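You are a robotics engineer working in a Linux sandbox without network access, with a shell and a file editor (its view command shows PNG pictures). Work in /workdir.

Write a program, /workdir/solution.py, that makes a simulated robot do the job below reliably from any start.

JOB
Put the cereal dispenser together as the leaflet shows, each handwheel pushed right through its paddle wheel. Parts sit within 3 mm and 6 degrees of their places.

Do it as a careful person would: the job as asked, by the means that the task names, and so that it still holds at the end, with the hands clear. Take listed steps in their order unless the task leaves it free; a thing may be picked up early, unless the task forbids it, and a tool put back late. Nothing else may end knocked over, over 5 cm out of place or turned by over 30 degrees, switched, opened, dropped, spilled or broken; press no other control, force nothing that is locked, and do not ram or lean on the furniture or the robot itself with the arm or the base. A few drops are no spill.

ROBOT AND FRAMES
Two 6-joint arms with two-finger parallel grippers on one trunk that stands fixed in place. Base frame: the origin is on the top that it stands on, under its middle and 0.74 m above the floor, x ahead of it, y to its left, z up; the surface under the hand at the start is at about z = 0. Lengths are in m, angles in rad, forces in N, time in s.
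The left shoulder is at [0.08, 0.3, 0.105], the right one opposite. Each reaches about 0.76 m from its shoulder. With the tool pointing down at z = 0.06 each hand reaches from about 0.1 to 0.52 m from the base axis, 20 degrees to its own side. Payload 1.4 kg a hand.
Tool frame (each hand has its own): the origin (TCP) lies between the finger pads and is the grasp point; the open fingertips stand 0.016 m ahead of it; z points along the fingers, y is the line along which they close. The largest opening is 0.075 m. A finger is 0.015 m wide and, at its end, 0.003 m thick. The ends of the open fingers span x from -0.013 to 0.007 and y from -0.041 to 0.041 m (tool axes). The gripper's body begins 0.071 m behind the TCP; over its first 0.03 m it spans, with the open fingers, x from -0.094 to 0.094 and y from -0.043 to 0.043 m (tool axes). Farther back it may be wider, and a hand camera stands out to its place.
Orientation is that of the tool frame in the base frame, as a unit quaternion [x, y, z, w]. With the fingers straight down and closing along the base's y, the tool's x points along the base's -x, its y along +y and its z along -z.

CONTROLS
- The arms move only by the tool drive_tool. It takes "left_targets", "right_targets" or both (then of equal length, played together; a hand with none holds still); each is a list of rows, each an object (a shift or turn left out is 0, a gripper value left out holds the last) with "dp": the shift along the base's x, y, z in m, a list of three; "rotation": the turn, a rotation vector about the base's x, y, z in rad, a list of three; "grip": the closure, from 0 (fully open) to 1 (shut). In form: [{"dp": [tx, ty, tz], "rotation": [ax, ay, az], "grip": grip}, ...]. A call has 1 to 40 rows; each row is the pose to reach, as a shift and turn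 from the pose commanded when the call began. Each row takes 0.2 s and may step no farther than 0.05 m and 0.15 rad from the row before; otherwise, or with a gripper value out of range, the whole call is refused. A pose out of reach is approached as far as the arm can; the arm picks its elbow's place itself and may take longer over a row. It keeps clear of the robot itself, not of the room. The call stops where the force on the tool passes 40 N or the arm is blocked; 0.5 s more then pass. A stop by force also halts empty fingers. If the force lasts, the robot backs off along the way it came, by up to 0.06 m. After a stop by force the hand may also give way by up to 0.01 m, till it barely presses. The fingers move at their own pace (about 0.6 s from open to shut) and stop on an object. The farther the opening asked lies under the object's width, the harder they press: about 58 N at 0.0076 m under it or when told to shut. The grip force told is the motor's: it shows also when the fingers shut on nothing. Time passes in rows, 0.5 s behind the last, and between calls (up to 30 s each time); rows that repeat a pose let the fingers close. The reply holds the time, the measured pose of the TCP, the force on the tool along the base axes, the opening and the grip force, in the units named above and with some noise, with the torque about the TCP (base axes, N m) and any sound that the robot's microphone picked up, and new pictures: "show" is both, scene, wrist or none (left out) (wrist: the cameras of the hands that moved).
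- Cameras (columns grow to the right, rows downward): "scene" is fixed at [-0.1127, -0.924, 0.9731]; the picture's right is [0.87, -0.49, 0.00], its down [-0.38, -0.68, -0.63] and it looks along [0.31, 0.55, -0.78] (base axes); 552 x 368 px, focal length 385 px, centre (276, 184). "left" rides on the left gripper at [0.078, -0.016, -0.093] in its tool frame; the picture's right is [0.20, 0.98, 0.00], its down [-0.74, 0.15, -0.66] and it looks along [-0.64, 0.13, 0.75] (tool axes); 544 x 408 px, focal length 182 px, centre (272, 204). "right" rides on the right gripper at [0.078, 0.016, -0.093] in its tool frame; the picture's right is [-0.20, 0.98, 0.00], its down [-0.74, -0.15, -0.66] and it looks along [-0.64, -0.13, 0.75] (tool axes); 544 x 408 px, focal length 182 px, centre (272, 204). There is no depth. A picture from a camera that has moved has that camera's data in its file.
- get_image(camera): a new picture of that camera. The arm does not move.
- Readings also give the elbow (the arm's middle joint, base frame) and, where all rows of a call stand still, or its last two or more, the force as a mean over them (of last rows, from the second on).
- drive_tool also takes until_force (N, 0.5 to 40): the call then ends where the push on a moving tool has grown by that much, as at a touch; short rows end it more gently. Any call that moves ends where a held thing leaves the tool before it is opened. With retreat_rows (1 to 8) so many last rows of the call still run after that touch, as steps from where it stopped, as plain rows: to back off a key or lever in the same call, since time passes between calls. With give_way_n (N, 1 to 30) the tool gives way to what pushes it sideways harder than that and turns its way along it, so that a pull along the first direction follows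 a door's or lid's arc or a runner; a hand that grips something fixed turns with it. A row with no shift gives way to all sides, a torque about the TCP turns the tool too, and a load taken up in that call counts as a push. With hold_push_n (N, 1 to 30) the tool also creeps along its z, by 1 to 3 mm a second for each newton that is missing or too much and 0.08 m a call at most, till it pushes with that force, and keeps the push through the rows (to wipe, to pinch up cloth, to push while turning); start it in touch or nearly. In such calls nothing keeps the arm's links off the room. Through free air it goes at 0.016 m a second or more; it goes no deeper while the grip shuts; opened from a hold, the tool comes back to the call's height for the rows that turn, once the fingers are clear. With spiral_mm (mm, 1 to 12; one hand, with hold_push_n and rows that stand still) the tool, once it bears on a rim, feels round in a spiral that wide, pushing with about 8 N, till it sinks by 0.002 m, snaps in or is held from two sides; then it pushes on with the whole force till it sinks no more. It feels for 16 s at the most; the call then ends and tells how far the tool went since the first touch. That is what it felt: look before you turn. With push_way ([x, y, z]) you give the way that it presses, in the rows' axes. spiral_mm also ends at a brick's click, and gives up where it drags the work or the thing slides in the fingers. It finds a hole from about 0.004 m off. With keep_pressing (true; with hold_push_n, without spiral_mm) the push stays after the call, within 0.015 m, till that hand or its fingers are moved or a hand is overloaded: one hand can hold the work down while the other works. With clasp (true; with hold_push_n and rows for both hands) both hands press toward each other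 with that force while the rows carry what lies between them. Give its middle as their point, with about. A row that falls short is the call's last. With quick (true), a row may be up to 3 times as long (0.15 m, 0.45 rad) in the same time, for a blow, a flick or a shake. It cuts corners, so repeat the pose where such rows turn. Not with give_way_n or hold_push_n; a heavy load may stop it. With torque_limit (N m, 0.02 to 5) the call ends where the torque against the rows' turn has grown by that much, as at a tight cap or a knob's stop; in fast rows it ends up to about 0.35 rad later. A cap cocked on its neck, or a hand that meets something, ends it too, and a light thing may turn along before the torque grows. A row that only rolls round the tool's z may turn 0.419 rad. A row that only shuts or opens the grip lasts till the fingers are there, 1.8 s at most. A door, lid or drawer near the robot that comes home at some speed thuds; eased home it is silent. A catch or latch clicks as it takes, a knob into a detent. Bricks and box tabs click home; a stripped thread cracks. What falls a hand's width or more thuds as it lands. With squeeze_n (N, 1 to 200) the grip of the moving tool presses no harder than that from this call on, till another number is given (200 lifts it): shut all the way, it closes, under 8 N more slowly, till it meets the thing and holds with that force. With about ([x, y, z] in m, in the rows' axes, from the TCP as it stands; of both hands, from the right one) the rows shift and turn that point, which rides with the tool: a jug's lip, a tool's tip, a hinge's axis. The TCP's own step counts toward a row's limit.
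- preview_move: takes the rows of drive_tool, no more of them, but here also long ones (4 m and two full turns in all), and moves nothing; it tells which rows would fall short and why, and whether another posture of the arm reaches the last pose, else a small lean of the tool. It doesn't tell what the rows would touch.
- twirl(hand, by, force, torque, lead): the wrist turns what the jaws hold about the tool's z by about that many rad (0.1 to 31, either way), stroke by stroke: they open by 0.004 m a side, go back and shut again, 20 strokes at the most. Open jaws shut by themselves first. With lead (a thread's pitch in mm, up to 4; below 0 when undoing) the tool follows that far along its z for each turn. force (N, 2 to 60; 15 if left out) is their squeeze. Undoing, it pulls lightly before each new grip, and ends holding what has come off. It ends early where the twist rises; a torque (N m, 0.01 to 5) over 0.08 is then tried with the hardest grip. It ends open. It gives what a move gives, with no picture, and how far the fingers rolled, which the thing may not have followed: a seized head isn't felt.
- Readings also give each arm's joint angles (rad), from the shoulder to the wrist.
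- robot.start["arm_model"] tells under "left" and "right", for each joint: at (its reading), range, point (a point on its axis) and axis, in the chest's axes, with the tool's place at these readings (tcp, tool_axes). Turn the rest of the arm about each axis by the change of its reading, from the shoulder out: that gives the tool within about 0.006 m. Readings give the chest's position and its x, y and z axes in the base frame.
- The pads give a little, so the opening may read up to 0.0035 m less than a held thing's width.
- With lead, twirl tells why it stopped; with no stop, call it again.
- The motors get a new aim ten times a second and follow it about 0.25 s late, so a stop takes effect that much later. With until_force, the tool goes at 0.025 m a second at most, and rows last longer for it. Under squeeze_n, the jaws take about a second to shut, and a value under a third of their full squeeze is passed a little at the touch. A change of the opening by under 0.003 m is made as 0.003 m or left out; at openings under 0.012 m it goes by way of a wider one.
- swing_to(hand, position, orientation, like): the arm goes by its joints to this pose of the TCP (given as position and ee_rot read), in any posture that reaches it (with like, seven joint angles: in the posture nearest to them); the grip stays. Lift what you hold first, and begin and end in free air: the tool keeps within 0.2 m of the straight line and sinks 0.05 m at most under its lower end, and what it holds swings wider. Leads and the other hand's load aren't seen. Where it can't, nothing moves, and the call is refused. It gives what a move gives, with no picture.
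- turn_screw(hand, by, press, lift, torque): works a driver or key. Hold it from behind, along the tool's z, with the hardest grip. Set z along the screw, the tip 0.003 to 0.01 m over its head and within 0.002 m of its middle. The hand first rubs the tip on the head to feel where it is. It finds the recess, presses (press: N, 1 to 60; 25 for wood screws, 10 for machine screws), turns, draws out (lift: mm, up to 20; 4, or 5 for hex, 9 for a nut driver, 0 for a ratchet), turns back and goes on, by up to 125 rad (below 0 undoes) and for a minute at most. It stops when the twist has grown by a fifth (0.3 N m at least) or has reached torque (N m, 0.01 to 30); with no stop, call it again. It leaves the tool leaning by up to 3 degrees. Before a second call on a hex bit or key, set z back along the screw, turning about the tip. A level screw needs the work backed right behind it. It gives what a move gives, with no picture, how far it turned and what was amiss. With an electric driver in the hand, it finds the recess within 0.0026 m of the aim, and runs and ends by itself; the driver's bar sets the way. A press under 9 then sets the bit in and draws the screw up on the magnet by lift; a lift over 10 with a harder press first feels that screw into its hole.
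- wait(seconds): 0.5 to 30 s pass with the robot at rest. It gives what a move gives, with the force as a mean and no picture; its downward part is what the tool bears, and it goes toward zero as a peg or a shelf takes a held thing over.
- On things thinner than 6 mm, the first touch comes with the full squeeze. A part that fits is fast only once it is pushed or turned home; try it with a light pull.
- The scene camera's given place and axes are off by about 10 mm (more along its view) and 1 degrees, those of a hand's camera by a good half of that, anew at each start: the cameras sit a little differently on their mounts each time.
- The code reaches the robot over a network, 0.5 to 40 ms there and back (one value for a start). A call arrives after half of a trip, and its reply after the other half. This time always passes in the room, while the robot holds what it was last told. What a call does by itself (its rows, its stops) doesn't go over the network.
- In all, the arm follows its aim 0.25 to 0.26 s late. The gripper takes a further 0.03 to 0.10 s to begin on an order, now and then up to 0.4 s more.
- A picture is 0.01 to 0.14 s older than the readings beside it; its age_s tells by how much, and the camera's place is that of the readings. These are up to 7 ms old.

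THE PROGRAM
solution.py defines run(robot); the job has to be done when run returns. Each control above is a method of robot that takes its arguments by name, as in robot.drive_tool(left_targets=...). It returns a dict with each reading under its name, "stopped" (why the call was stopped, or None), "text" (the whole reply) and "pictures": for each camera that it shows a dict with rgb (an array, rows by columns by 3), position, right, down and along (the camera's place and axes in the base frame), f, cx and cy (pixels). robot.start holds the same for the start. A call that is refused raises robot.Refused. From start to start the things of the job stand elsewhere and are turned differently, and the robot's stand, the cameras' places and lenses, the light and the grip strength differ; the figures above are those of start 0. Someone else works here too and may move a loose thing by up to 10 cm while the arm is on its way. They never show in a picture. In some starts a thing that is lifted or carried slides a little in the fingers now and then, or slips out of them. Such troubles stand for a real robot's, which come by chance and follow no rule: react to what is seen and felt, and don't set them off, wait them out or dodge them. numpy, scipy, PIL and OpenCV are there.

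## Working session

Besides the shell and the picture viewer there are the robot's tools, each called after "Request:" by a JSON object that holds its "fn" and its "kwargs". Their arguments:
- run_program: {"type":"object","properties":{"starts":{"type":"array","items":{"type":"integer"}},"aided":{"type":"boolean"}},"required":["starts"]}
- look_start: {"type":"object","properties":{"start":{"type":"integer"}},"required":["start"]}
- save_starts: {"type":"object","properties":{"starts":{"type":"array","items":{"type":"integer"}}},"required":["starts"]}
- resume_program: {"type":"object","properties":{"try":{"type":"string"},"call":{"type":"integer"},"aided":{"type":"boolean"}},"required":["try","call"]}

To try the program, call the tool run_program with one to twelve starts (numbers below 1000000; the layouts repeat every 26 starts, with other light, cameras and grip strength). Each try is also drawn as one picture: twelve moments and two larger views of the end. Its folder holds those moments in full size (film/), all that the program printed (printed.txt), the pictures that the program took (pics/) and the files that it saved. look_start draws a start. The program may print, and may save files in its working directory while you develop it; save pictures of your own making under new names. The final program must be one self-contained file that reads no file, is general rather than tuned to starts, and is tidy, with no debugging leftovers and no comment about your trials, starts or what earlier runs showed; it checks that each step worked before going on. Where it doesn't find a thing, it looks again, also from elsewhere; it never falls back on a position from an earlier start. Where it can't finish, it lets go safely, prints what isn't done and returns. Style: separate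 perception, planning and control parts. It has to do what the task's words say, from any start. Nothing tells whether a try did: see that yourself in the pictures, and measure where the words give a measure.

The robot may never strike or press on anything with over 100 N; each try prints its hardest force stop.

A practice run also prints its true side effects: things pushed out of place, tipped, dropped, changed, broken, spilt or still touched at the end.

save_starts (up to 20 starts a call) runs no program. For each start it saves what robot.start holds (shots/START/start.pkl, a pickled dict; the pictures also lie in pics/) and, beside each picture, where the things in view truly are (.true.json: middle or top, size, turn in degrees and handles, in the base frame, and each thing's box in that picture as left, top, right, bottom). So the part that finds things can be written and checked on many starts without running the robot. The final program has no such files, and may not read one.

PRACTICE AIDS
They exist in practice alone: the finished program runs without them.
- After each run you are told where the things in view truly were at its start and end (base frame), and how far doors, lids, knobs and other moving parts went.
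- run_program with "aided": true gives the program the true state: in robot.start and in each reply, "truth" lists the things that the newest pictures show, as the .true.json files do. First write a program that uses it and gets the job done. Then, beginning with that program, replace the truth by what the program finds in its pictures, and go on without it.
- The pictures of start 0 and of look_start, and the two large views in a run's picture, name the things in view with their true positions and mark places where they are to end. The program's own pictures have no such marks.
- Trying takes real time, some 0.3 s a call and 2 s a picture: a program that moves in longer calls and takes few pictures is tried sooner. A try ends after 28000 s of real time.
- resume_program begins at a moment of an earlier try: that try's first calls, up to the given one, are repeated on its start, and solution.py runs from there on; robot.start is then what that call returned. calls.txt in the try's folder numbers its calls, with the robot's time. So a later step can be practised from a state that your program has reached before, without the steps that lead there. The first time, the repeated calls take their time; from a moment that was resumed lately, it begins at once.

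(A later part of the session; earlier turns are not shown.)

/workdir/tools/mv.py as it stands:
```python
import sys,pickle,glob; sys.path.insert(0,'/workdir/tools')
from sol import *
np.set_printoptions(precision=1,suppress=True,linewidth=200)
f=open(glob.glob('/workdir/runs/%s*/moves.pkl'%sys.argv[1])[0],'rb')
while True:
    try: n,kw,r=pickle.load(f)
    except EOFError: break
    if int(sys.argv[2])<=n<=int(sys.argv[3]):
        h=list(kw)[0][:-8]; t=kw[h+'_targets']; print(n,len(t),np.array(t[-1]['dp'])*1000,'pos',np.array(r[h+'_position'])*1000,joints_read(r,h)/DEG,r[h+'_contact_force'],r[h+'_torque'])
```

Request:
{"fn": "run_program", "kwargs": {"starts": [396,397,398,399,400,401,402,403,404,405,406,407], "aided": true}}

```text
start 396: the program ran to its end; ended at 673 s after 267 calls; force stops 0; side effects: none; picture: runs/092_start396/film.png
truly, at the start (base frame, m): dispenser stand middle [0.269, -0.302, 0.065], turned -99.0 degrees; crumb tray middle [0.278, -0.786, 0.01], turned -23.0 degrees; dispenser bridge middle [0.252, 0.188, 0.006], turned -10.0 degrees; dispenser chute middle [0.155, -0.1, 0.033], turned -77.0 degrees; paddle wheel middle [0.147, -0.007, 0.019], turned -87.0 degrees; orange handwheel middle [0.217, 0.062, 0.017], turned -90.0 degrees; cereal hopper middle [0.321, -0.075, 0.065], turned -87.0 degrees; orange hopper lid middle [0.349, 0.054, 0.016], turned -95.0 degrees; dispenser chute middle [0.147, -0.534, 0.033], turned -90.0 degrees; paddle wheel middle [0.117, -0.611, 0.019], turned -75.0 degrees; green handwheel middle [0.217, -0.662, 0.017], turned -90.0 degrees; cereal hopper middle [0.426, -0.489, 0.065], turned -85.0 degrees; green hopper lid middle [0.352, -0.635, 0.016], turned -80.0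 degrees; dispenser leaflet middle [0.602, -0.021, 0.133], turned -89.0 degrees; card deck middle [0.585, 0.62, 0.01], turned -83.0 degrees
truly, at the end (base frame, m): dispenser stand middle [0.329, -0.278, 0.065], turned -97.0 degrees; crumb tray middle [0.328, -0.279, 0.026], turned 83.0 degrees; dispenser chute middle [0.22, -0.082, 0.033], turned -86.0 degrees; paddle wheel middle [0.147, -0.007, 0.019], turned -87.0 degrees; orange handwheel middle [0.217, 0.062, 0.017], turned -90.0 degrees; cereal hopper middle [0.321, -0.075, 0.065], turned -87.0 degrees; orange hopper lid middle [0.349, 0.054, 0.016], turned -95.0 degrees; dispenser chute middle [0.147, -0.534, 0.033], turned -90.0 degrees; paddle wheel middle [0.117, -0.611, 0.019], turned -75.0 degrees; green handwheel middle [0.217, -0.662, 0.017], turned -90.0 degrees; cereal hopper middle [0.426, -0.489, 0.065], turned -85.0 degrees; green hopper lid middle [0.352, -0.635, 0.016], turned -80.0 degrees
Not done, or not in its place: bridge, chute, chute, paddle wheel, paddle wheel, orange handwheel, green handwheel, hopper, hopper, orange lid, green lid.

start 397: the program ran to its end; ended at 1489 s after 646 calls; force stops 0; side effects: none; picture: runs/092_start397/film.png
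truly, at the start (base frame, m): dispenser stand middle [0.191, -0.196, 0.065], turned -91.0 degrees; crumb tray middle [0.187, -0.698, 0.01], turned 2.0 degrees; dispenser bridge middle [0.268, 0.281, 0.006], turned 11.0 degrees; dispenser chute middle [0.189, 0.002, 0.033], turned -92.0 degrees; paddle wheel middle [0.219, 0.085, 0.019], turned -77.0 degrees; orange handwheel middle [0.217, 0.162, 0.017], turned -90.0 degrees; cereal hopper middle [0.387, -0.031, 0.065], turned -76.0 degrees; orange hopper lid middle [0.345, 0.121, 0.016], turned -116.0 degrees; dispenser chute middle [0.222, -0.387, 0.033], turned -87.0 degrees; paddle wheel middle [0.332, -0.417, 0.019], turned -79.0 degrees; green handwheel middle [0.217, -0.562, 0.017], turned -90.0 degrees; cereal hopper middle [0.325, -0.318, 0.065], turned -94.0 degrees; green hopper lid middle [0.442, -0.537, 0.016], turned -83.0 degrees; dispenser leaflet middle [0.582, 0.134, 0.133], turned -94.0 degrees
truly, at the end (base frame, m): dispenser stand middle [0.299, -0.168, 0.065], turned -92.0 degrees; crumb tray middle [0.298, -0.169, 0.026], turned 88.0 degrees; dispenser bridge middle [0.3, -0.168, 0.116], turned -92.0 degrees; dispenser chute middle [0.302, -0.108, 0.139], turned 87.0 degrees; paddle wheel middle [0.302, -0.109, 0.157], turned -93.0 degrees; orange handwheel middle [0.291, -0.108, 0.157], turned -98.0 degrees; cereal hopper middle [0.301, -0.108, 0.231], turned -93.0 degrees; orange hopper lid middle [0.301, -0.109, 0.305], turned -93.0 degrees; dispenser chute middle [0.297, -0.228, 0.139], turned -92.0 degrees; paddle wheel middle [0.297, -0.228, 0.157], turned -92.0 degrees; green handwheel middle [0.286, -0.228, 0.157], turned -94.0 degrees; cereal hopper middle [0.297, -0.228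, 0.231], turned -92.0 degrees; green hopper lid middle [0.296, -0.229, 0.305], turned -2.0 degrees
The dispenser is put together.

start 398: the program ran to its end; ended at 1094 s after 498 calls; force stops 0; side effects: none; picture: runs/092_start398/film.png
truly, at the start (base frame, m): dispenser stand middle [0.225, -0.204, 0.065], turned -80.0 degrees; crumb tray middle [0.18, -0.703, 0.01], turned 20.0 degrees; dispenser bridge middle [0.275, 0.309, 0.006], turned 0.0 degrees; dispenser chute middle [0.155, 0.004, 0.033], turned -85.0 degrees; paddle wheel middle [0.215, 0.094, 0.019], turned -67.0 degrees; orange handwheel middle [0.217, 0.162, 0.017], turned -90.0 degrees; cereal hopper middle [0.327, 0.021, 0.065], turned -87.0 degrees; orange hopper lid middle [0.391, 0.161, 0.016], turned -86.0 degrees; dispenser chute middle [0.25, -0.412, 0.033], turned -81.0 degrees; paddle wheel middle [0.15, -0.454, 0.019], turned -109.0 degrees; green handwheel middle [0.217, -0.562, 0.017], turned -90.0 degrees; cereal hopper middle [0.442, -0.292, 0.065], turned -96.0 degrees; green hopper lid middle [0.379, -0.55, 0.016], turned -71.0 degrees; dispenser leaflet middle [0.589, 0.156, 0.133], turned -96.0 degrees
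truly, at the end (base frame, m): dispenser stand middle [0.299, -0.179, 0.065], turned -82.0 degrees; crumb tray middle [0.298, -0.18, 0.026], turned -82.0 degrees; dispenser bridge middle [0.299, -0.178, 0.116], turned 98.0 degrees; dispenser chute middle [0.29, -0.119, 0.139], turned 98.0 degrees; paddle wheel middle [0.29, -0.119, 0.157], turned -83.0 degrees; orange handwheel middle [0.28, -0.12, 0.157], turned 102.0 degrees; cereal hopper middle [0.29, -0.12, 0.231], turned -82.0 degrees; orange hopper lid middle [0.29, -0.12, 0.305], turned -82.0 degrees; dispenser chute middle [0.309, -0.237, 0.139], turned -81.0 degrees; paddle wheel middle [0.308, -0.237, 0.157], turned -81.0 degrees; green handwheel middle [0.298, -0.239, 0.157], turned -81.0 degrees; cereal hopper middle [0.309, -0.238, 0.231], turned -171.0 degrees; green hopper lid middle [0.31, -0.238, 0.305], turned 10.0 degrees
The dispenser is put together.

start 399: the program ran to its end; ended at 980 s after 468 calls; force stops 0; side effects: none; picture: runs/092_start399/film.png
truly, at the start (base frame, m): dispenser stand middle [0.276, -0.305, 0.065], turned -83.0 degrees; crumb tray middle [0.268, -0.764, 0.01], turned -4.0 degrees; dispenser bridge middle [0.261, 0.179, 0.006], turned -10.0 degrees; paddle wheel middle [0.243, -0.068, 0.019], turned -78.0 degrees; cereal hopper middle [0.338, -0.093, 0.065], turned -89.0 degrees; orange hopper lid middle [0.342, 0.032, 0.016], turned -90.0 degrees; dispenser chute middle [0.123, -0.519, 0.033], turned -70.0 degrees; paddle wheel middle [0.129, -0.612, 0.019], turned -95.0 degrees; green handwheel middle [0.217, -0.662, 0.017], turned -90.0 degrees; cereal hopper middle [0.325, -0.515, 0.065], turned -90.0 degrees; green hopper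 lid middle [0.326, -0.645, 0.016], turned -88.0 degrees; dispenser leaflet middle [0.601, 0.101, 0.133], turned -91.0 degrees; card deck middle [0.585, 0.62, 0.01], turned -83.0 degrees
truly, at the end (base frame, m): dispenser stand middle [0.329, -0.34, 0.065], turned -80.0 degrees; crumb tray middle [0.329, -0.34, 0.026], turned -80.0 degrees; dispenser bridge middle [0.329, -0.34, 0.116], turned -80.0 degrees; dispenser chute middle [0.319, -0.281, 0.139], turned 99.0 degrees; paddle wheel middle [0.319, -0.28, 0.157], turned -81.0 degrees; orange handwheel middle [0.309, -0.282, 0.157], turned -80.0 degrees; cereal hopper middle [0.319, -0.281, 0.231], turned -81.0 degrees; orange hopper lid middle [0.32, -0.28, 0.305], turned -171.0 degrees; dispenser chute middle [0.34, -0.399, 0.139], turned 101.0 degrees; paddle wheel middle [0.339, -0.399, 0.157], turned -79.0 degrees; green handwheel middle [0.329, -0.401, 0.157], turned -79.0 degrees; cereal hopper middle [0.34, -0.399, 0.231], turned 10.0 degrees; green hopper lid middle [0.34, -0.399, 0.305], turned -80.0 degrees
The dispenser is put together.

start 400: the program ran to its end; ended at 1083 s after 498 calls; force stops 0; side effects: none; picture: runs/092_start400/film.png
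truly, at the start (base frame, m): dispenser stand middle [0.281, -0.296, 0.065], turned -99.0 degrees; crumb tray middle [0.199, -0.778, 0.01], turned 1.0 degrees; dispenser bridge middle [0.236, 0.173, 0.006], turned -8.0 degrees; dispenser chute middle [0.205, -0.094, 0.033], turned -95.0 degrees; paddle wheel middle [0.174, -0.014, 0.019], turned -92.0 degrees; orange handwheel middle [0.217, 0.062, 0.017], turned -90.0 degrees; cereal hopper middle [0.332, -0.08, 0.065], turned -87.0 degrees; orange hopper lid middle [0.347, 0.04, 0.016], turned -86.0 degrees; dispenser chute middle [0.112, -0.474, 0.033], turned -74.0 degrees; paddle wheel middle [0.156, -0.579, 0.019], turned -93.0 degrees; green handwheel middle [0.217, -0.662, 0.017], turned -90.0 degrees; cereal hopper middle [0.347, -0.515, 0.065], turned -90.0 degrees; green hopper lid middle [0.361, -0.64, 0.016], turned -96.0 degrees; dispenser leaflet middle [0.586, 0.094, 0.133], turned -93.0 degrees; card deck middle [0.585, 0.62, 0.01], turned -83.0 degrees
truly, at the end (base frame, m): dispenser stand middle [0.304, -0.298, 0.065], turned -91.0 degrees; crumb tray middle [0.303, -0.298, 0.026], turned 89.0 degrees; dispenser bridge middle [0.304, -0.297, 0.116], turned -91.0 degrees; dispenser chute middle [0.306, -0.237, 0.139], turned -91.0 degrees; paddle wheel middle [0.306, -0.236, 0.157], turned -90.0 degrees; orange handwheel middle [0.295, -0.236, 0.157], turned -96.0 degrees; cereal hopper middle [0.307, -0.236, 0.231], turned 179.0 degrees; orange hopper lid middle [0.307, -0.237, 0.305], turned -91.0 degrees; dispenser chute middle [0.303, -0.357, 0.139], turned 89.0 degrees; paddle wheel middle [0.302, -0.356, 0.157], turned -91.0 degrees; green handwheel middle [0.292, -0.356, 0.157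], turned -91.0 degrees; cereal hopper middle [0.303, -0.356, 0.231], turned -90.0 degrees; green hopper lid middle [0.303, -0.357, 0.305], turned -91.0 degrees
The dispenser is put together.

start 401: the program ran to its end; ended at 1034 s after 482 calls; force stops 0; side effects: none; picture: runs/092_start401/film.png
truly, at the start (base frame, m): dispenser stand middle [0.212, -0.204, 0.065], turned -95.0 degrees; crumb tray middle [0.162, -0.656, 0.01], turned -2.0 degrees; dispenser bridge middle [0.286, 0.292, 0.006], turned -21.0 degrees; dispenser chute middle [0.166, -0.004, 0.033], turned -111.0 degrees; paddle wheel middle [0.279, 0.014, 0.019], turned -100.0 degrees; orange handwheel middle [0.217, 0.162, 0.017], turned -90.0 degrees; cereal hopper middle [0.414, -0.05, 0.065], turned -89.0 degrees; orange hopper lid middle [0.381, 0.12, 0.016], turned -116.0 degrees; dispenser chute middle [0.123, -0.422, 0.033], turned -109.0 degrees; paddle wheel middle [0.219, -0.49, 0.019], turned -93.0 degrees; green handwheel middle [0.217, -0.562, 0.017], turned -90.0 degrees; cereal hopper middle [0.437, -0.297, 0.065], turned -84.0 degrees; green hopper lid middle [0.342, -0.445, 0.016], turned -57.0 degrees; dispenser leaflet middle [0.588, 0.128, 0.133], turned -89.0 degrees
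truly, at the end (base frame, m): dispenser stand middle [0.28, -0.192, 0.065], turned -94.0 degrees; crumb tray middle [0.279, -0.193, 0.026], turned 86.0 degrees; dispenser bridge middle [0.281, -0.192, 0.116], turned 86.0 degrees; dispenser chute middle [0.284, -0.132, 0.139], turned -94.0 degrees; paddle wheel middle [0.285, -0.132, 0.157], turned -94.0 degrees; orange handwheel middle [0.274, -0.131, 0.157], turned 91.0 degrees; cereal hopper middle [0.285, -0.132, 0.231], turned 176.0 degrees; orange hopper lid middle [0.285, -0.132, 0.305], turned -94.0 degrees; dispenser chute middle [0.277, -0.252, 0.139], turned -92.0 degrees; paddle wheel middle [0.277, -0.251, 0.157], turned -93.0 degrees; green handwheel middle [0.267, -0.251, 0.157], turned -93.0 degrees; cereal hopper middle [0.278, -0.252, 0.231], turned -93.0 degrees; green hopper lid middle [0.279, -0.251, 0.305], turned -3.0 degrees
The dispenser is put together.

start 402: the program ran to its end; ended at 1015 s after 479 calls; force stops 0; side effects: none; picture: runs/092_start402/film.png
truly, at the start (base frame, m): dispenser stand middle [0.275, -0.195, 0.065], turned -81.0 degrees; crumb tray middle [0.16, -0.705, 0.01], turned -32.0 degrees; dispenser bridge middle [0.297, 0.307, 0.006], turned 11.0 degrees; dispenser chute middle [0.2, 0.01, 0.033], turned -92.0 degrees; paddle wheel middle [0.102, 0.061, 0.019], turned -82.0 degrees; orange handwheel middle [0.217, 0.162, 0.017], turned -90.0 degrees; cereal hopper middle [0.325, 0.015, 0.065], turned -90.0 degrees; orange hopper lid middle [0.348, 0.152, 0.016], turned -108.0 degrees; dispenser chute middle [0.138, -0.383, 0.033], turned -76.0 degrees; paddle wheel middle [0.161, -0.467, 0.019], turned -95.0 degrees; green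 handwheel middle [0.217, -0.562, 0.017], turned -90.0 degrees; cereal hopper middle [0.325, -0.418, 0.065], turned -95.0 degrees; green hopper lid middle [0.361, -0.536, 0.016], turned -94.0 degrees; dispenser leaflet middle [0.599, 0.146, 0.133], turned -87.0 degrees
truly, at the end (base frame, m): dispenser stand middle [0.332, -0.211, 0.065], turned -82.0 degrees; crumb tray middle [0.332, -0.212, 0.026], turned 98.0 degrees; dispenser bridge middle [0.333, -0.212, 0.116], turned 98.0 degrees; dispenser chute middle [0.324, -0.152, 0.139], turned -82.0 degrees; paddle wheel middle [0.324, -0.152, 0.157], turned 99.0 degrees; orange handwheel middle [0.314, -0.154, 0.157], turned -86.0 degrees; cereal hopper middle [0.324, -0.151, 0.231], turned -81.0 degrees; orange hopper lid middle [0.324, -0.151, 0.305], turned -172.0 degrees; dispenser chute middle [0.341, -0.271, 0.139], turned -83.0 degrees; paddle wheel middle [0.34, -0.272, 0.157], turned -83.0 degrees; green handwheel middle [0.33, -0.273, 0.157], turned -83.0 degrees; cereal hopper middle [0.34, -0.271, 0.231], turned -83.0 degrees; green hopper lid middle [0.341, -0.271, 0.305], turned -83.0 degrees
The dispenser is put together.

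start 403: the program ran to its end; ended at 1122 s after 523 calls; force stops 0; side effects: none; picture: runs/092_start403/film.png
truly, at the start (base frame, m): dispenser stand middle [0.272, -0.201, 0.065], turned -77.0 degrees; crumb tray middle [0.195, -0.693, 0.01], turned 15.0 degrees; dispenser bridge middle [0.312, 0.284, 0.006], turned 0.0 degrees; dispenser chute middle [0.192, -0.001, 0.033], turned -91.0 degrees; paddle wheel middle [0.114, 0.021, 0.019], turned -63.0 degrees; orange handwheel middle [0.217, 0.162, 0.017], turned -90.0 degrees; cereal hopper middle [0.33, 0.021, 0.065], turned -99.0 degrees; orange hopper lid middle [0.337, 0.154, 0.016], turned -98.0 degrees; dispenser chute middle [0.167, -0.409, 0.033], turned -102.0 degrees; paddle wheel middle [0.192, -0.501, 0.019], turned -101.0 degrees; green handwheel middle [0.217, -0.562, 0.017], turned -90.0 degrees; cereal hopper middle [0.334, -0.431, 0.065], turned -90.0 degrees; green hopper lid middle [0.406, -0.557, 0.016], turned -110.0 degrees; dispenser leaflet middle [0.599, 0.208, 0.133], turned -87.0 degrees
truly, at the end (base frame, m): dispenser stand middle [0.298, -0.198, 0.065], turned -78.0 degrees; crumb tray middle [0.297, -0.199, 0.026], turned 102.0 degrees; dispenser bridge middle [0.298, -0.198, 0.116], turned -78.0 degrees; dispenser chute middle [0.286, -0.139, 0.139], turned -76.0 degrees; paddle wheel middle [0.286, -0.139, 0.157], turned -76.0 degrees; orange handwheel middle [0.275, -0.141, 0.157], turned 109.0 degrees; cereal hopper middle [0.286, -0.139, 0.231], turned -75.0 degrees; orange hopper lid middle [0.286, -0.139, 0.305], turned -75.0 degrees; dispenser chute middle [0.31, -0.257, 0.139], turned -78.0 degrees; paddle wheel middle [0.31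, -0.258, 0.157], turned -78.0 degrees; green handwheel middle [0.3, -0.26, 0.157], turned -78.0 degrees; cereal hopper middle [0.311, -0.257, 0.231], turned -79.0 degrees; green hopper lid middle [0.311, -0.258, 0.305], turned -79.0 degrees
The dispenser is put together.

start 404: the program ran to its end; ended at 1176 s after 541 calls; force stops 0; side effects: none; picture: runs/092_start404/film.png
truly, at the start (base frame, m): dispenser stand middle [0.256, -0.302, 0.065], turned -97.0 degrees; crumb tray middle [0.29, -0.78, 0.01], turned 13.0 degrees; dispenser bridge middle [0.293, 0.2, 0.006], turned 19.0 degrees; dispenser chute middle [0.153, -0.095, 0.033], turned -83.0 degrees; paddle wheel middle [0.22, 0.0, 0.019], turned -86.0 degrees; orange handwheel middle [0.217, 0.062, 0.017], turned -90.0 degrees; cereal hopper middle [0.401, -0.102, 0.065], turned -86.0 degrees; orange hopper lid middle [0.333, 0.043, 0.016], turned -77.0 degrees; dispenser chute middle [0.115, -0.431, 0.033], turned -91.0 degrees; paddle wheel middle [0.258, -0.496, 0.019], turned -82.0 degrees; green handwheel middle [0.217, -0.662, 0.017], turned -90.0 degrees; cereal hopper middle [0.435, -0.452, 0.065], turned -126.0 degrees; green hopper lid middle [0.366, -0.614, 0.016], turned -70.0 degrees; dispenser leaflet middle [0.591, 0.09, 0.133], turned -85.0 degrees; card deck middle [0.585, 0.62, 0.01], turned -83.0 degrees
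truly, at the end (base frame, m): dispenser stand middle [0.325, -0.266, 0.065], turned -101.0 degrees; crumb tray middle [0.324, -0.267, 0.026], turned -101.0 degrees; dispenser bridge middle [0.325, -0.267, 0.116], turned 79.0 degrees; dispenser chute middle [0.336, -0.209, 0.139], turned -101.0 degrees; paddle wheel middle [0.336, -0.209, 0.157], turned -101.0 degrees; orange handwheel middle [0.324, -0.207, 0.157], turned -102.0 degrees; cereal hopper middle [0.337, -0.208, 0.231], turned -101.0 degrees; orange hopper lid middle [0.338, -0.208, 0.305], turned -101.0 degrees; dispenser chute middle [0.314, -0.326, 0.139], turned -103.0 degrees; paddle wheel middle [0.313, -0.326, 0.157], turned -102.0 degrees; green handwheel middle [0.304, -0.324, 0.157], turned -104.0 degrees; cereal hopper middle [0.314, -0.327, 0.231], turned 167.0 degrees; green hopper lid middle [0.313, -0.326, 0.305], turned -13.0 degrees
The dispenser is put together.

start 405: the program ran to its end; ended at 1090 s after 499 calls; force stops 0; side effects: none; picture: runs/092_start405/film.png
truly, at the start (base frame, m): dispenser stand middle [0.241, -0.302, 0.065], turned -87.0 degrees; crumb tray middle [0.219, -0.791, 0.01], turned 17.0 degrees; dispenser bridge middle [0.255, 0.199, 0.006], turned 3.0 degrees; dispenser chute middle [0.144, -0.09, 0.033], turned -100.0 degrees; paddle wheel middle [0.252, -0.041, 0.019], turned -105.0 degrees; orange handwheel middle [0.217, 0.062, 0.017], turned -90.0 degrees; cereal hopper middle [0.426, -0.166, 0.065], turned -89.0 degrees; orange hopper lid middle [0.386, -0.01, 0.016], turned -123.0 degrees; dispenser chute middle [0.289, -0.491, 0.033], turned -93.0 degrees; paddle wheel middle [0.111, -0.585, 0.019], turned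 -107.0 degrees; green handwheel middle [0.217, -0.662, 0.017], turned -90.0 degrees; cereal hopper middle [0.413, -0.464, 0.065], turned -117.0 degrees; green hopper lid middle [0.411, -0.632, 0.016], turned -83.0 degrees; dispenser leaflet middle [0.604, 0.043, 0.133], turned -88.0 degrees; card deck middle [0.585, 0.62, 0.01], turned -83.0 degrees
truly, at the end (base frame, m): dispenser stand middle [0.285, -0.287, 0.065], turned -92.0 degrees; crumb tray middle [0.284, -0.288, 0.026], turned 88.0 degrees; dispenser bridge middle [0.285, -0.288, 0.116], turned 88.0 degrees; dispenser chute middle [0.287, -0.228, 0.139], turned 88.0 degrees; paddle wheel middle [0.286, -0.228, 0.157], turned -92.0 degrees; orange handwheel middle [0.276, -0.228, 0.157], turned -97.0 degrees; cereal hopper middle [0.287, -0.228, 0.231], turned 177.0 degrees; orange hopper lid middle [0.288, -0.228, 0.305], turned -93.0 degrees; dispenser chute middle [0.284, -0.348, 0.139], turned -92.0 degrees; paddle wheel middle [0.283, -0.349, 0.157], turned -92.0 degrees; green handwheel middle [0.273, -0.348, 0.157], turned -92.0 degrees; cereal hopper middle [0.284, -0.348, 0.231], turned -92.0 degrees; green hopper lid middle [0.285, -0.348, 0.305], turned -92.0 degrees
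The dispenser is put together.

start 406: the program ran to its end; ended at 629 s after 307 calls; force stops 0; side effects: none; picture: runs/092_start406/film.png
truly, at the start (base frame, m): dispenser stand middle [0.225, -0.295, 0.065], turned -86.0 degrees; crumb tray middle [0.225, -0.808, 0.01], turned 8.0 degrees; dispenser bridge middle [0.238, 0.2, 0.006], turned 3.0 degrees; dispenser chute middle [0.272, -0.103, 0.033], turned -92.0 degrees; paddle wheel middle [0.197, -0.038, 0.019], turned -80.0 degrees; orange handwheel middle [0.217, 0.062, 0.017], turned -90.0 degrees; cereal hopper middle [0.4, -0.1, 0.065], turned -113.0 degrees; orange hopper lid middle [0.371, 0.04, 0.016], turned -77.0 degrees; dispenser chute middle [0.141, -0.502, 0.033], turned -70.0 degrees; paddle wheel middle [0.234, -0.588, 0.019], turned -90.0 degrees; green handwheel middle [0.217, -0.662, 0.017], turned -90.0 degrees; cereal hopper middle [0.387, -0.436, 0.065], turned -87.0 degrees; green hopper lid middle [0.352, -0.657, 0.016], turned -81.0 degrees; dispenser leaflet middle [0.593, 0.032, 0.133], turned -92.0 degrees; card deck middle [0.585, 0.62, 0.01], turned -83.0 degrees
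truly, at the end (base frame, m): dispenser stand middle [0.31, -0.299, 0.065], turned -84.0 degrees; crumb tray middle [0.31, -0.3, 0.026], turned 96.0 degrees; dispenser bridge middle [0.094, 0.15, 0.006], turned 9.0 degrees; dispenser chute middle [0.272, -0.103, 0.033], turned -92.0 degrees; paddle wheel middle [0.197, -0.038, 0.019], turned -80.0 degrees; orange handwheel middle [0.217, 0.062, 0.017], turned -90.0 degrees; cereal hopper middle [0.4, -0.1, 0.065], turned -113.0 degrees; orange hopper lid middle [0.371, 0.04, 0.016], turned -77.0 degrees; paddle wheel middle [0.234, -0.588, 0.019], turned -90.0 degrees; green handwheel middle [0.217, -0.662, 0.017], turned -90.0 degrees; cereal hopper middle [0.444, -0.549, 0.065], turned -133.0 degrees; green hopper lid middle [0.352, -0.657, 0.016], turned -81.0 degrees
Not done, or not in its place: bridge, chute, chute, paddle wheel, paddle wheel, orange handwheel, green handwheel, hopper, hopper, orange lid, green lid.

start 407: the program ran to its end; ended at 1010 s after 474 calls; force stops 0; side effects: none; picture: runs/092_start407/film.png
truly, at the start (base frame, m): dispenser stand middle [0.241, -0.305, 0.065], turned -94.0 degrees; crumb tray middle [0.187, -0.758, 0.01], turned -3.0 degrees; dispenser bridge middle [0.313, 0.204, 0.006], turned 2.0 degrees; dispenser chute middle [0.144, -0.101, 0.033], turned -69.0 degrees; paddle wheel middle [0.225, -0.007, 0.019], turned -90.0 degrees; orange handwheel middle [0.217, 0.062, 0.017], turned -90.0 degrees; cereal hopper middle [0.352, -0.071, 0.065], turned -88.0 degrees; orange hopper lid middle [0.343, 0.048, 0.016], turned -86.0 degrees; dispenser chute middle [0.113, -0.444, 0.033], turned -111.0 degrees; paddle wheel middle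 [0.185, -0.576, 0.019], turned -91.0 degrees; green handwheel middle [0.217, -0.662, 0.017], turned -90.0 degrees; cereal hopper middle [0.393, -0.513, 0.065], turned -63.0 degrees; green hopper lid middle [0.384, -0.661, 0.016], turned -102.0 degrees; dispenser leaflet middle [0.585, 0.127, 0.133], turned -87.0 degrees; card deck middle [0.585, 0.62, 0.01], turned -83.0 degrees
truly, at the end (base frame, m): dispenser stand middle [0.326, -0.297, 0.065], turned -97.0 degrees; crumb tray middle [0.325, -0.296, 0.026], turned -97.0 degrees; dispenser bridge middle [0.327, -0.297, 0.116], turned 83.0 degrees; dispenser chute middle [0.334, -0.238, 0.139], turned -95.0 degrees; paddle wheel middle [0.333, -0.238, 0.157], turned -95.0 degrees; orange handwheel middle [0.323, -0.237, 0.157], turned -100.0 degrees; cereal hopper middle [0.333, -0.237, 0.231], turned -95.0 degrees; orange hopper lid middle [0.333, -0.237, 0.305], turned -95.0 degrees; dispenser chute middle [0.32, -0.357, 0.139], turned -96.0 degrees; paddle wheel middle [0.32, -0.357, 0.157], turned -97.0 degrees; green handwheel middle [0.309, -0.356, 0.157], turned -97.0 degrees; cereal hopper middle [0.32, -0.357, 0.231], turned -6.0 degrees; green hopper lid middle [0.319, -0.356, 0.305], turned -96.0 degrees
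The dispenser is put together.
```

```bash
cd /workdir; tools/sm 092 | grep -v "^The disp" | cut -c1-220
```

```text
== 092_start396 267   672 
 st>R trR br>L 
  !260 the bridge does not come down on the table
  !263 the hands find no way to put the bridge in
  END tr1.4 ch208.3/9.00 ch294.8/9.00 pawh315.6/9.00 pawh398.5/9.00 orha330.9/9.00 grha366.9/9.00 ho219.9/9.00 ho247.7/9.00 orli397.4/9.00 grli415.8/9.00
Not done, or not in its place: bridge, chute, chute, paddle wheel, paddle wheel, orange handwheel, green handwheel, hopper, hopper, orange lid, green lid.
== 092_start397 646  1489 
 ho>R 
  !21 the hopper is not where it was
  ho>R ho>R st>R trR ch>R 
  !164 the right arm stopped in row 6 (right hand): the held thing left the tool; the commanded pose is now
  br>L brR chL chR pwR pwR ohL ghR 
  !452 the green handwheel does not sit right
  ghL hoR hoR olR glR FIN
  END tr1.4 br1.0 ch0.9 ch0.1 pawh1.3 pawh0.1 orha0.3 grha0.8 ho0.1 ho0.1 orli1.0 grli1.4
== 092_start398 498  1094 
 st>R trR 
  !46 the tray is not where it was
  trR ch>R br>L brR chR chR pwR pwR ohL ghR hoR hoR olR glR FIN
  END tr1.4 br1.0 ch0.9 ch2.2 pawh0.9 pawh1.5 orha1.2 grha1.1 ho0.8 ho1.7 orli0.8 grli2.7
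== 092_start399 468   980 
 ho>R 
  !21 the hopper is not where it was
  ho>R st>R trR brR chR chR pwR pwR ohR ghR hoR hoR olR glR FIN
  END tr0.0 br0.0 ch0.4 ch0.6 pawh1.0 pawh0.4 orha0.8 grha0.4 ho0.4 ho0.6 orli1.7 grli0.6
== 092_start400 498  1083 
 st>R trR brR chR chR pw>R pwR pwR ohL ghR hoR hoR olR glR FIN
  END tr1.0/1.86 br1.0 ch1.3 ch1.0 pawh2.2 pawh2.2 orha1.8 grha2.0 ho2.8 ho2.0 orli2.1 grli1.0
== 092_start401 482  1033 
 st>R trR br>L brR chR chR pwR pwR ohL ghR hoR ho>R hoR olR glR FIN
  END tr1.4 br1.0 ch0.2 ch1.2 pawh0.8 pawh1.4 orha0.4 grha1.3 ho0.8 ho2.2 orli0.8 grli3.3
== 092_start402 479  1014 
 st>R trR br>L brR chR chR pwR pwR ohL ghR hoR hoR olR glR 
  !426 the right arm stopped in row 6 (right hand): the held thing left the tool; the commanded pose is now
  glR FIN
  END tr1.0 br1.4 ch0.6 ch0.9 pawh0.6 pawh1.6 orha1.0 grha1.2 ho0.6 ho0.6 orli0.6 grli0.9
== 092_start403 523  1122 
 st>R trR br>L brR chR chR pw>R pwR pwR ohL ghR hoR 
  !386 the hopper does not go in
  hoR hoR olR glR FIN
  END tr1.4 br0.0 ch0.5 ch0.5 pawh0.5 pawh1.4 orha0.6 grha1.3 ho0.5 ho0.6 orli0.5 grli1.4
== 092_start404 541  1176 
 ho>R st>R trR brR chR chR pwR pw>R pwR ohL ghR hoR hoR olR glR FIN
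  END tr1.4 br1.0 ch1.9 ch1.2 pawh1.9 pawh1.2 orha3.0/0.81 grha1.1 ho1.1 ho2.2 orli1.8 grli1.2
== 092_start405 499  1089 
 st>R trR br>L brR chR 
  !141 the chute has moved
  chR chR pwR pwR ohL ghR hoR ho>R hoR olR glR FIN
  END tr1.4 br1.0 ch1.0 ch1.5 pawh1.5 pawh2.0 orha1.7 grha1.4 ho1.0 ho1.5 orli1.3 grli2.3
== 092_start406 307   629 
 ho>R st>R trR br>L brR 
  !150 the bridge has moved
  !152 the right arm does not reach there x10
  !189 the bridge has moved
  !193 the right arm does not reach there x54
  !303 too many attempts have failed
  END tr1.0 br510.2/9.00 ch175.6/9.00 ch280.3/9.00 pawh266.4/9.00 pawh280.0/9.00 orha341.9/9.00 grha344.8/9.00 ho237.1/9.00 ho283.0/9.00 orli407.5/9.00 grli416.9/9.00
Not done, or not in its place: bridge, chute, chute, paddle wheel, paddle wheel, orange handwheel, green handwheel, hopper, hopper, orange lid, green lid.
== 092_start407 474  1010 
 st>R trR br>L brR chR chR pwR pwR ohL ghR hoR hoR olR glR FIN
  END tr1.4 br1.0 ch0.9 ch1.4 pawh0.6 pawh1.4 orha0.8 grha0.8 ho0.6 ho1.4 orli0.6 grli0.6
```

```bash
cd /workdir; export OMP_NUM_THREADS=1 OPENBLAS_NUM_THREADS=1; grep -n "MOVE bridge" -A14 runs/092_start396/log.txt | cut -c1-170 | cut -d- -f2- | head -20; echo ...; tail -42 runs/092_start396/log.txt | grep -v END | cut -c1-200; python3 tools/mv.py 092_start396 250 267 | cut -c1-170
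```

```text
0.1 ] [ 24.  13. 117.  58.  87.  14.] [ 91.  35.  84.  61.  99. -79.] plan 7s
246   609  look left  br 0.53/389
248   613  look left  br 0.51/567
249   617   glide err [-0.5  1.3  0.6] [ 0.2 -0.  -0.1] F [1.0, -0.6, -0.4]
250   618   grip 0 -> 35.3
251   620   glide err [ 2.  -1.5 -5.6] [-0.1 -0.1 -0.1] F [0.4, -1.0, -3.6]
252   620  look left  br 0.52/455
254   629  look scene 
255   629  look left  br 0.58/454 !pawh 0.12/118
257   633  look left  br 0.62/437 !pawh 0.29/5
258   642   glide err [ -2.  -14.1  42.1] [-5.6  0.3 -0.3] F [-3.4, 3.8, 24.1]
259   649   glide err [ -1.9 -13.   43.3] [-5.   1.2 -0.4] F [-2.9, 3.2, 25.7]
260   653   glide err [ -6.    0.3 -18. ] [ 0.9  4.  -0.4] F [-0.7, -0.6, 1.6]
260   653 TROUBLE the bridge does not come down on the table T [-140.9 -222.8   60. ] yaw -75 tilt 18 z [0.01, 0.11] bel [  6. -20. -11.] st [0.329, -0.278]
261   653  look left  br 0.66/455 !pawh 0.25/7
...
226   556  look left 
227   556  look scene 
229   561  look left 
232   570  look right 
234   576  look right 
237   588  look left 
238   588  look scene 
240   593  look left 
243   600  look right 
243   600 MOVE bridge left 8.6 [ 0.12 -0.1 ] [ 24.  13. 117.  58.  87.  14.] [ 91.  35.  84.  61.  99. -79.] plan 7s
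246   609  look left  br 0.53/389
248   613  look left  br 0.51/567
249   617   glide err [-0.5  1.3  0.6] [ 0.2 -0.  -0.1] F [1.0, -0.6, -0.4]
250   618   grip 0 -> 35.3
251   620   glide err [ 2.  -1.5 -5.6] [-0.1 -0.1 -0.1] F [0.4, -1.0, -3.6]
252   620  look left  br 0.52/455
254   629  look scene 
255   629  look left  br 0.58/454 !pawh 0.12/118
257   633  look left  br 0.62/437 !pawh 0.29/5
258   642   glide err [ -2.  -14.1  42.1] [-5.6  0.3 -0.3] F [-3.4, 3.8, 24.1]
259   649   glide err [ -1.9 -13.   43.3] [-5.   1.2 -0.4] F [-2.9, 3.2, 25.7]
260   653   glide err [ -6.    0.3 -18. ] [ 0.9  4.  -0.4] F [-0.7, -0.6, 1.6]
260   653 TROUBLE the bridge does not come down on the table T [-140.9 -222.8   60. ] yaw -75 tilt 18 z [0.01, 0.11] bel [  6. -20. -11.] st [0.329, -0.278]
261   653  look left  br 0.66/455 !pawh 0.25/7
262   653  look left  br 0.66/455 !pawh 0.27/7
263   653  look scene  !pawh 0.00/0
263   653 CHECKPOINT 
263   653 STOPPING the hands find no way to put the bridge in
266   672  look left  !br 0.03/522
267   672  look scene  !br 0.04/61 !pawh 0.00/0
267   672    misfit@0 0.7 -0.1 [ 0.3 -0.4 -0.2 -0.2 -0.1 -0.1]
250 1 [0. 0. 0.] pos [250.4 188.2  18.5] [ 24.6  13.2 117.9  59.4  86.9  17.8] [-0.4, 0.3, -0.6] [-0.01, 0.04, -0.02]
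251 10 [-0.4 -0.2 25.1] pos [252.6 186.6  37.8] [ 24.7  11.8 114.8  63.8  86.8  17.7] [0.4, -1.0, -3.6] [-0.03, -0.05, 0.01]
253 35 [-169.9 -314.5   92.9] pos [  82.9 -126.2  138.6] [ 88.9  22.9  74.1  67.6  80.7 -73.8] [-0.1, 8.1, -4.6] [-0.09, 0.04, 0.07]
256 16 [ 32.9  29.  -91.4] pos [ 123.6 -104.9   73.7] [ 92.6  31.9  78.8  68.6 104.2 -75.4] [-2.0, -0.9, 7.8] [0.3, -0.45, 0.01]
258 37 [-10.    7.9 -51.4] pos [ 113.3 -109.8   59.7] [ 87.1  27.6  84.7  61.   86.3 -79.6] [-3.4, 3.8, 24.1] [0.7, -0.14, -0.05]
259 34 [ 0.8  0.3 -6.1] pos [ 113.5 -108.7   55.5] [ 86.7  28.1  84.8  61.1  85.4 -79.9] [-2.9, 3.2, 25.7] [0.78, -0.03, -0.04]
260 15 [ -1.9 -12.6  68. ] pos [ 107.7 -108.3   62.6] [ 85.9  28.7  81.7  64.8  81.5 -80.8] [-0.7, -0.6, 1.6] [0.03, -0.2, 0.01]
264 38 [ 55.6 625.8 151.4] pos [159.1 527.2 206.3] [-70.4 -20.2 104.7  65.8  84.   -0.4] [2.5, 3.6, 2.5] [0.08, 0.03, 0.1]
265 24 [ -54.5 -381.5    2.1] pos [104.3 136.6 202.8] [ 69.9 -30.5 109.   78.2  85.5   2. ] [2.0, -1.0, -3.2] [-0.12, 0.02, -0.08]
```

```bash
cd /workdir; export OMP_NUM_THREADS=1 OPENBLAS_NUM_THREADS=1; awk '$1>=128 && $1<=156' runs/092_start406/log.txt | cut -c1-260; python3 tools/mv.py 092_start406 146 156 | cut -c1-170
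```

```text
128   270  look left  br 0.56/493
130   274  look left  br 0.53/533
131   278   glide err [-1.4  0.5  1.1] [-0.1  0.3  0.1] F [1.7, -1.2, 1.1]
132   280   glide err [-1.4  0.6  1. ] [-0.1  0.3  0.1] F [-0.7, 0.7, 0.4]
133   282   grip 0 -> 35.5
134   284   glide err [ 3.  -1.1 -5.9] [-0.1 -0.5 -0.2] F [-0.4, 0.1, -3.1]
135   284  look left  br 0.55/435
137   287  look scene 
138   287  look left  br 0.63/436
140   292  look left  br 0.53/436
141   295   glide err [-0.8  1.   1.9] [ 0.3 -0.1 -0.3] F [1.2, -0.9, 0.8]
143   297   grip 49 -> 49.5
144   299   glide err [ 1.2 -1.2 -0.9] [-0.5 -0.7 -0. ] F [-1.1, 1.3, -0.8]
145   299  look left  br 0.49/509
145   299   DONE bridge  T [-454.3 -103.1    6. ] yaw 94 tilt 0 z [0.0, 0.012] bel [-1.  1.  0.] st [0.31, -0.299]
145   299 CHECKPOINT 
145   299 MOVE bridge right 3.0 seat [76. 43. 67. 64. 99. 66.] [ -3.  -6. 108.  76. 100.  81.] plan 1s
148   313  look right  br 0.58/399
150   318  look right  +br 0.60/299
150   318 TROUBLE the bridge has moved T [-471.7 -182.7    6. ] yaw 93 tilt 0 z [0.0, 0.012] bel [-1.  2.  0.] st [0.31, -0.299]
151   318  look scene 
151   318 CHECKPOINT 
151   318 MOVE bridge right 6.6 seat [74. 49. 65. 68. 69. 67.] [ 22.  -2. 111.  76. 109. -72.] plan 3s
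152   324   TEXT None right hand out of reach, approached as far as the arm can: row 9 (row 9: the arm would meet the robot's body; short by 0.024 m and 0.035 rad)
152   324 TROUBLE the right arm does not reach there T [-471.7 -182.7    6. ] yaw 93 tilt 0 z [0.0, 0.012] bel [-1.  2.  0.] st [0.31, -0.299]
153   324  look scene 
153   324 CHECKPOINT 
153   324 MOVE bridge right 7.5 seat [ 89.  29.  91.  42. 107.  76.] [  4.  -7. 108.  77. 110.  88.] plan 3s
155   329  look right  br 0.55/341
156   331   TEXT None right hand out of reach, approached as far as the arm can: row 8 (row 8: the arm would meet the robot's body; short by 0.008 m and 0.017 rad)
156   331 TROUBLE the right arm does not reach there T [-471.7 -182.7    6. ] yaw 93 tilt 0 z [0.0, 0.012] bel [-1.  2. -0.] st [0.31, -0.299]
146 22 [  7.2 390.1 193.4] pos [169.7 531.3 231.6] [-64.  -14.1  93.5  73.4  91.4   1.6] [-0.9, -4.3, -4.4] [0.15, -0.02, 0.11]
147 37 [ 129.4  727.7 -124.1] pos [163.6 111.6 113.9] [73.4 31.7 65.6 73.5 96.3 56.4] [-1.6, -8.3, -1.6] [-0.05, 0.12, 0.08]
149 18 [-14.5  31.8 -63.2] pos [151.4 150.8  43.1] [76.9 43.  63.  67.7 99.1 64.2] [-0.4, -2.4, -1.6] [0.04, -0.01, 0.01]
152 25 [-75.6   7.8   1.3] pos [ 92.8 158.1  73.1] [73.7 44.3 60.8 72.  68.7 65.2] [-2.6, -7.5, -1.1] [0.1, -0.14, 0.06]
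154 7 [ 26.2 -62.5 -13.9] pos [114.9  95.6  53.9] [77.3 27.  86.8 60.5 92.9 71. ] [1.1, 4.7, 1.3] [-0.11, 0.07, 0.08]
156 22 [-53.6  62.9 -11.3] pos [ 84.  151.6  42.4] [ 86.1  27.1  90.8  44.8 102.3  82. ] [1.1, 5.1, 1.0] [-0.1, 0.05, 0.1]
```

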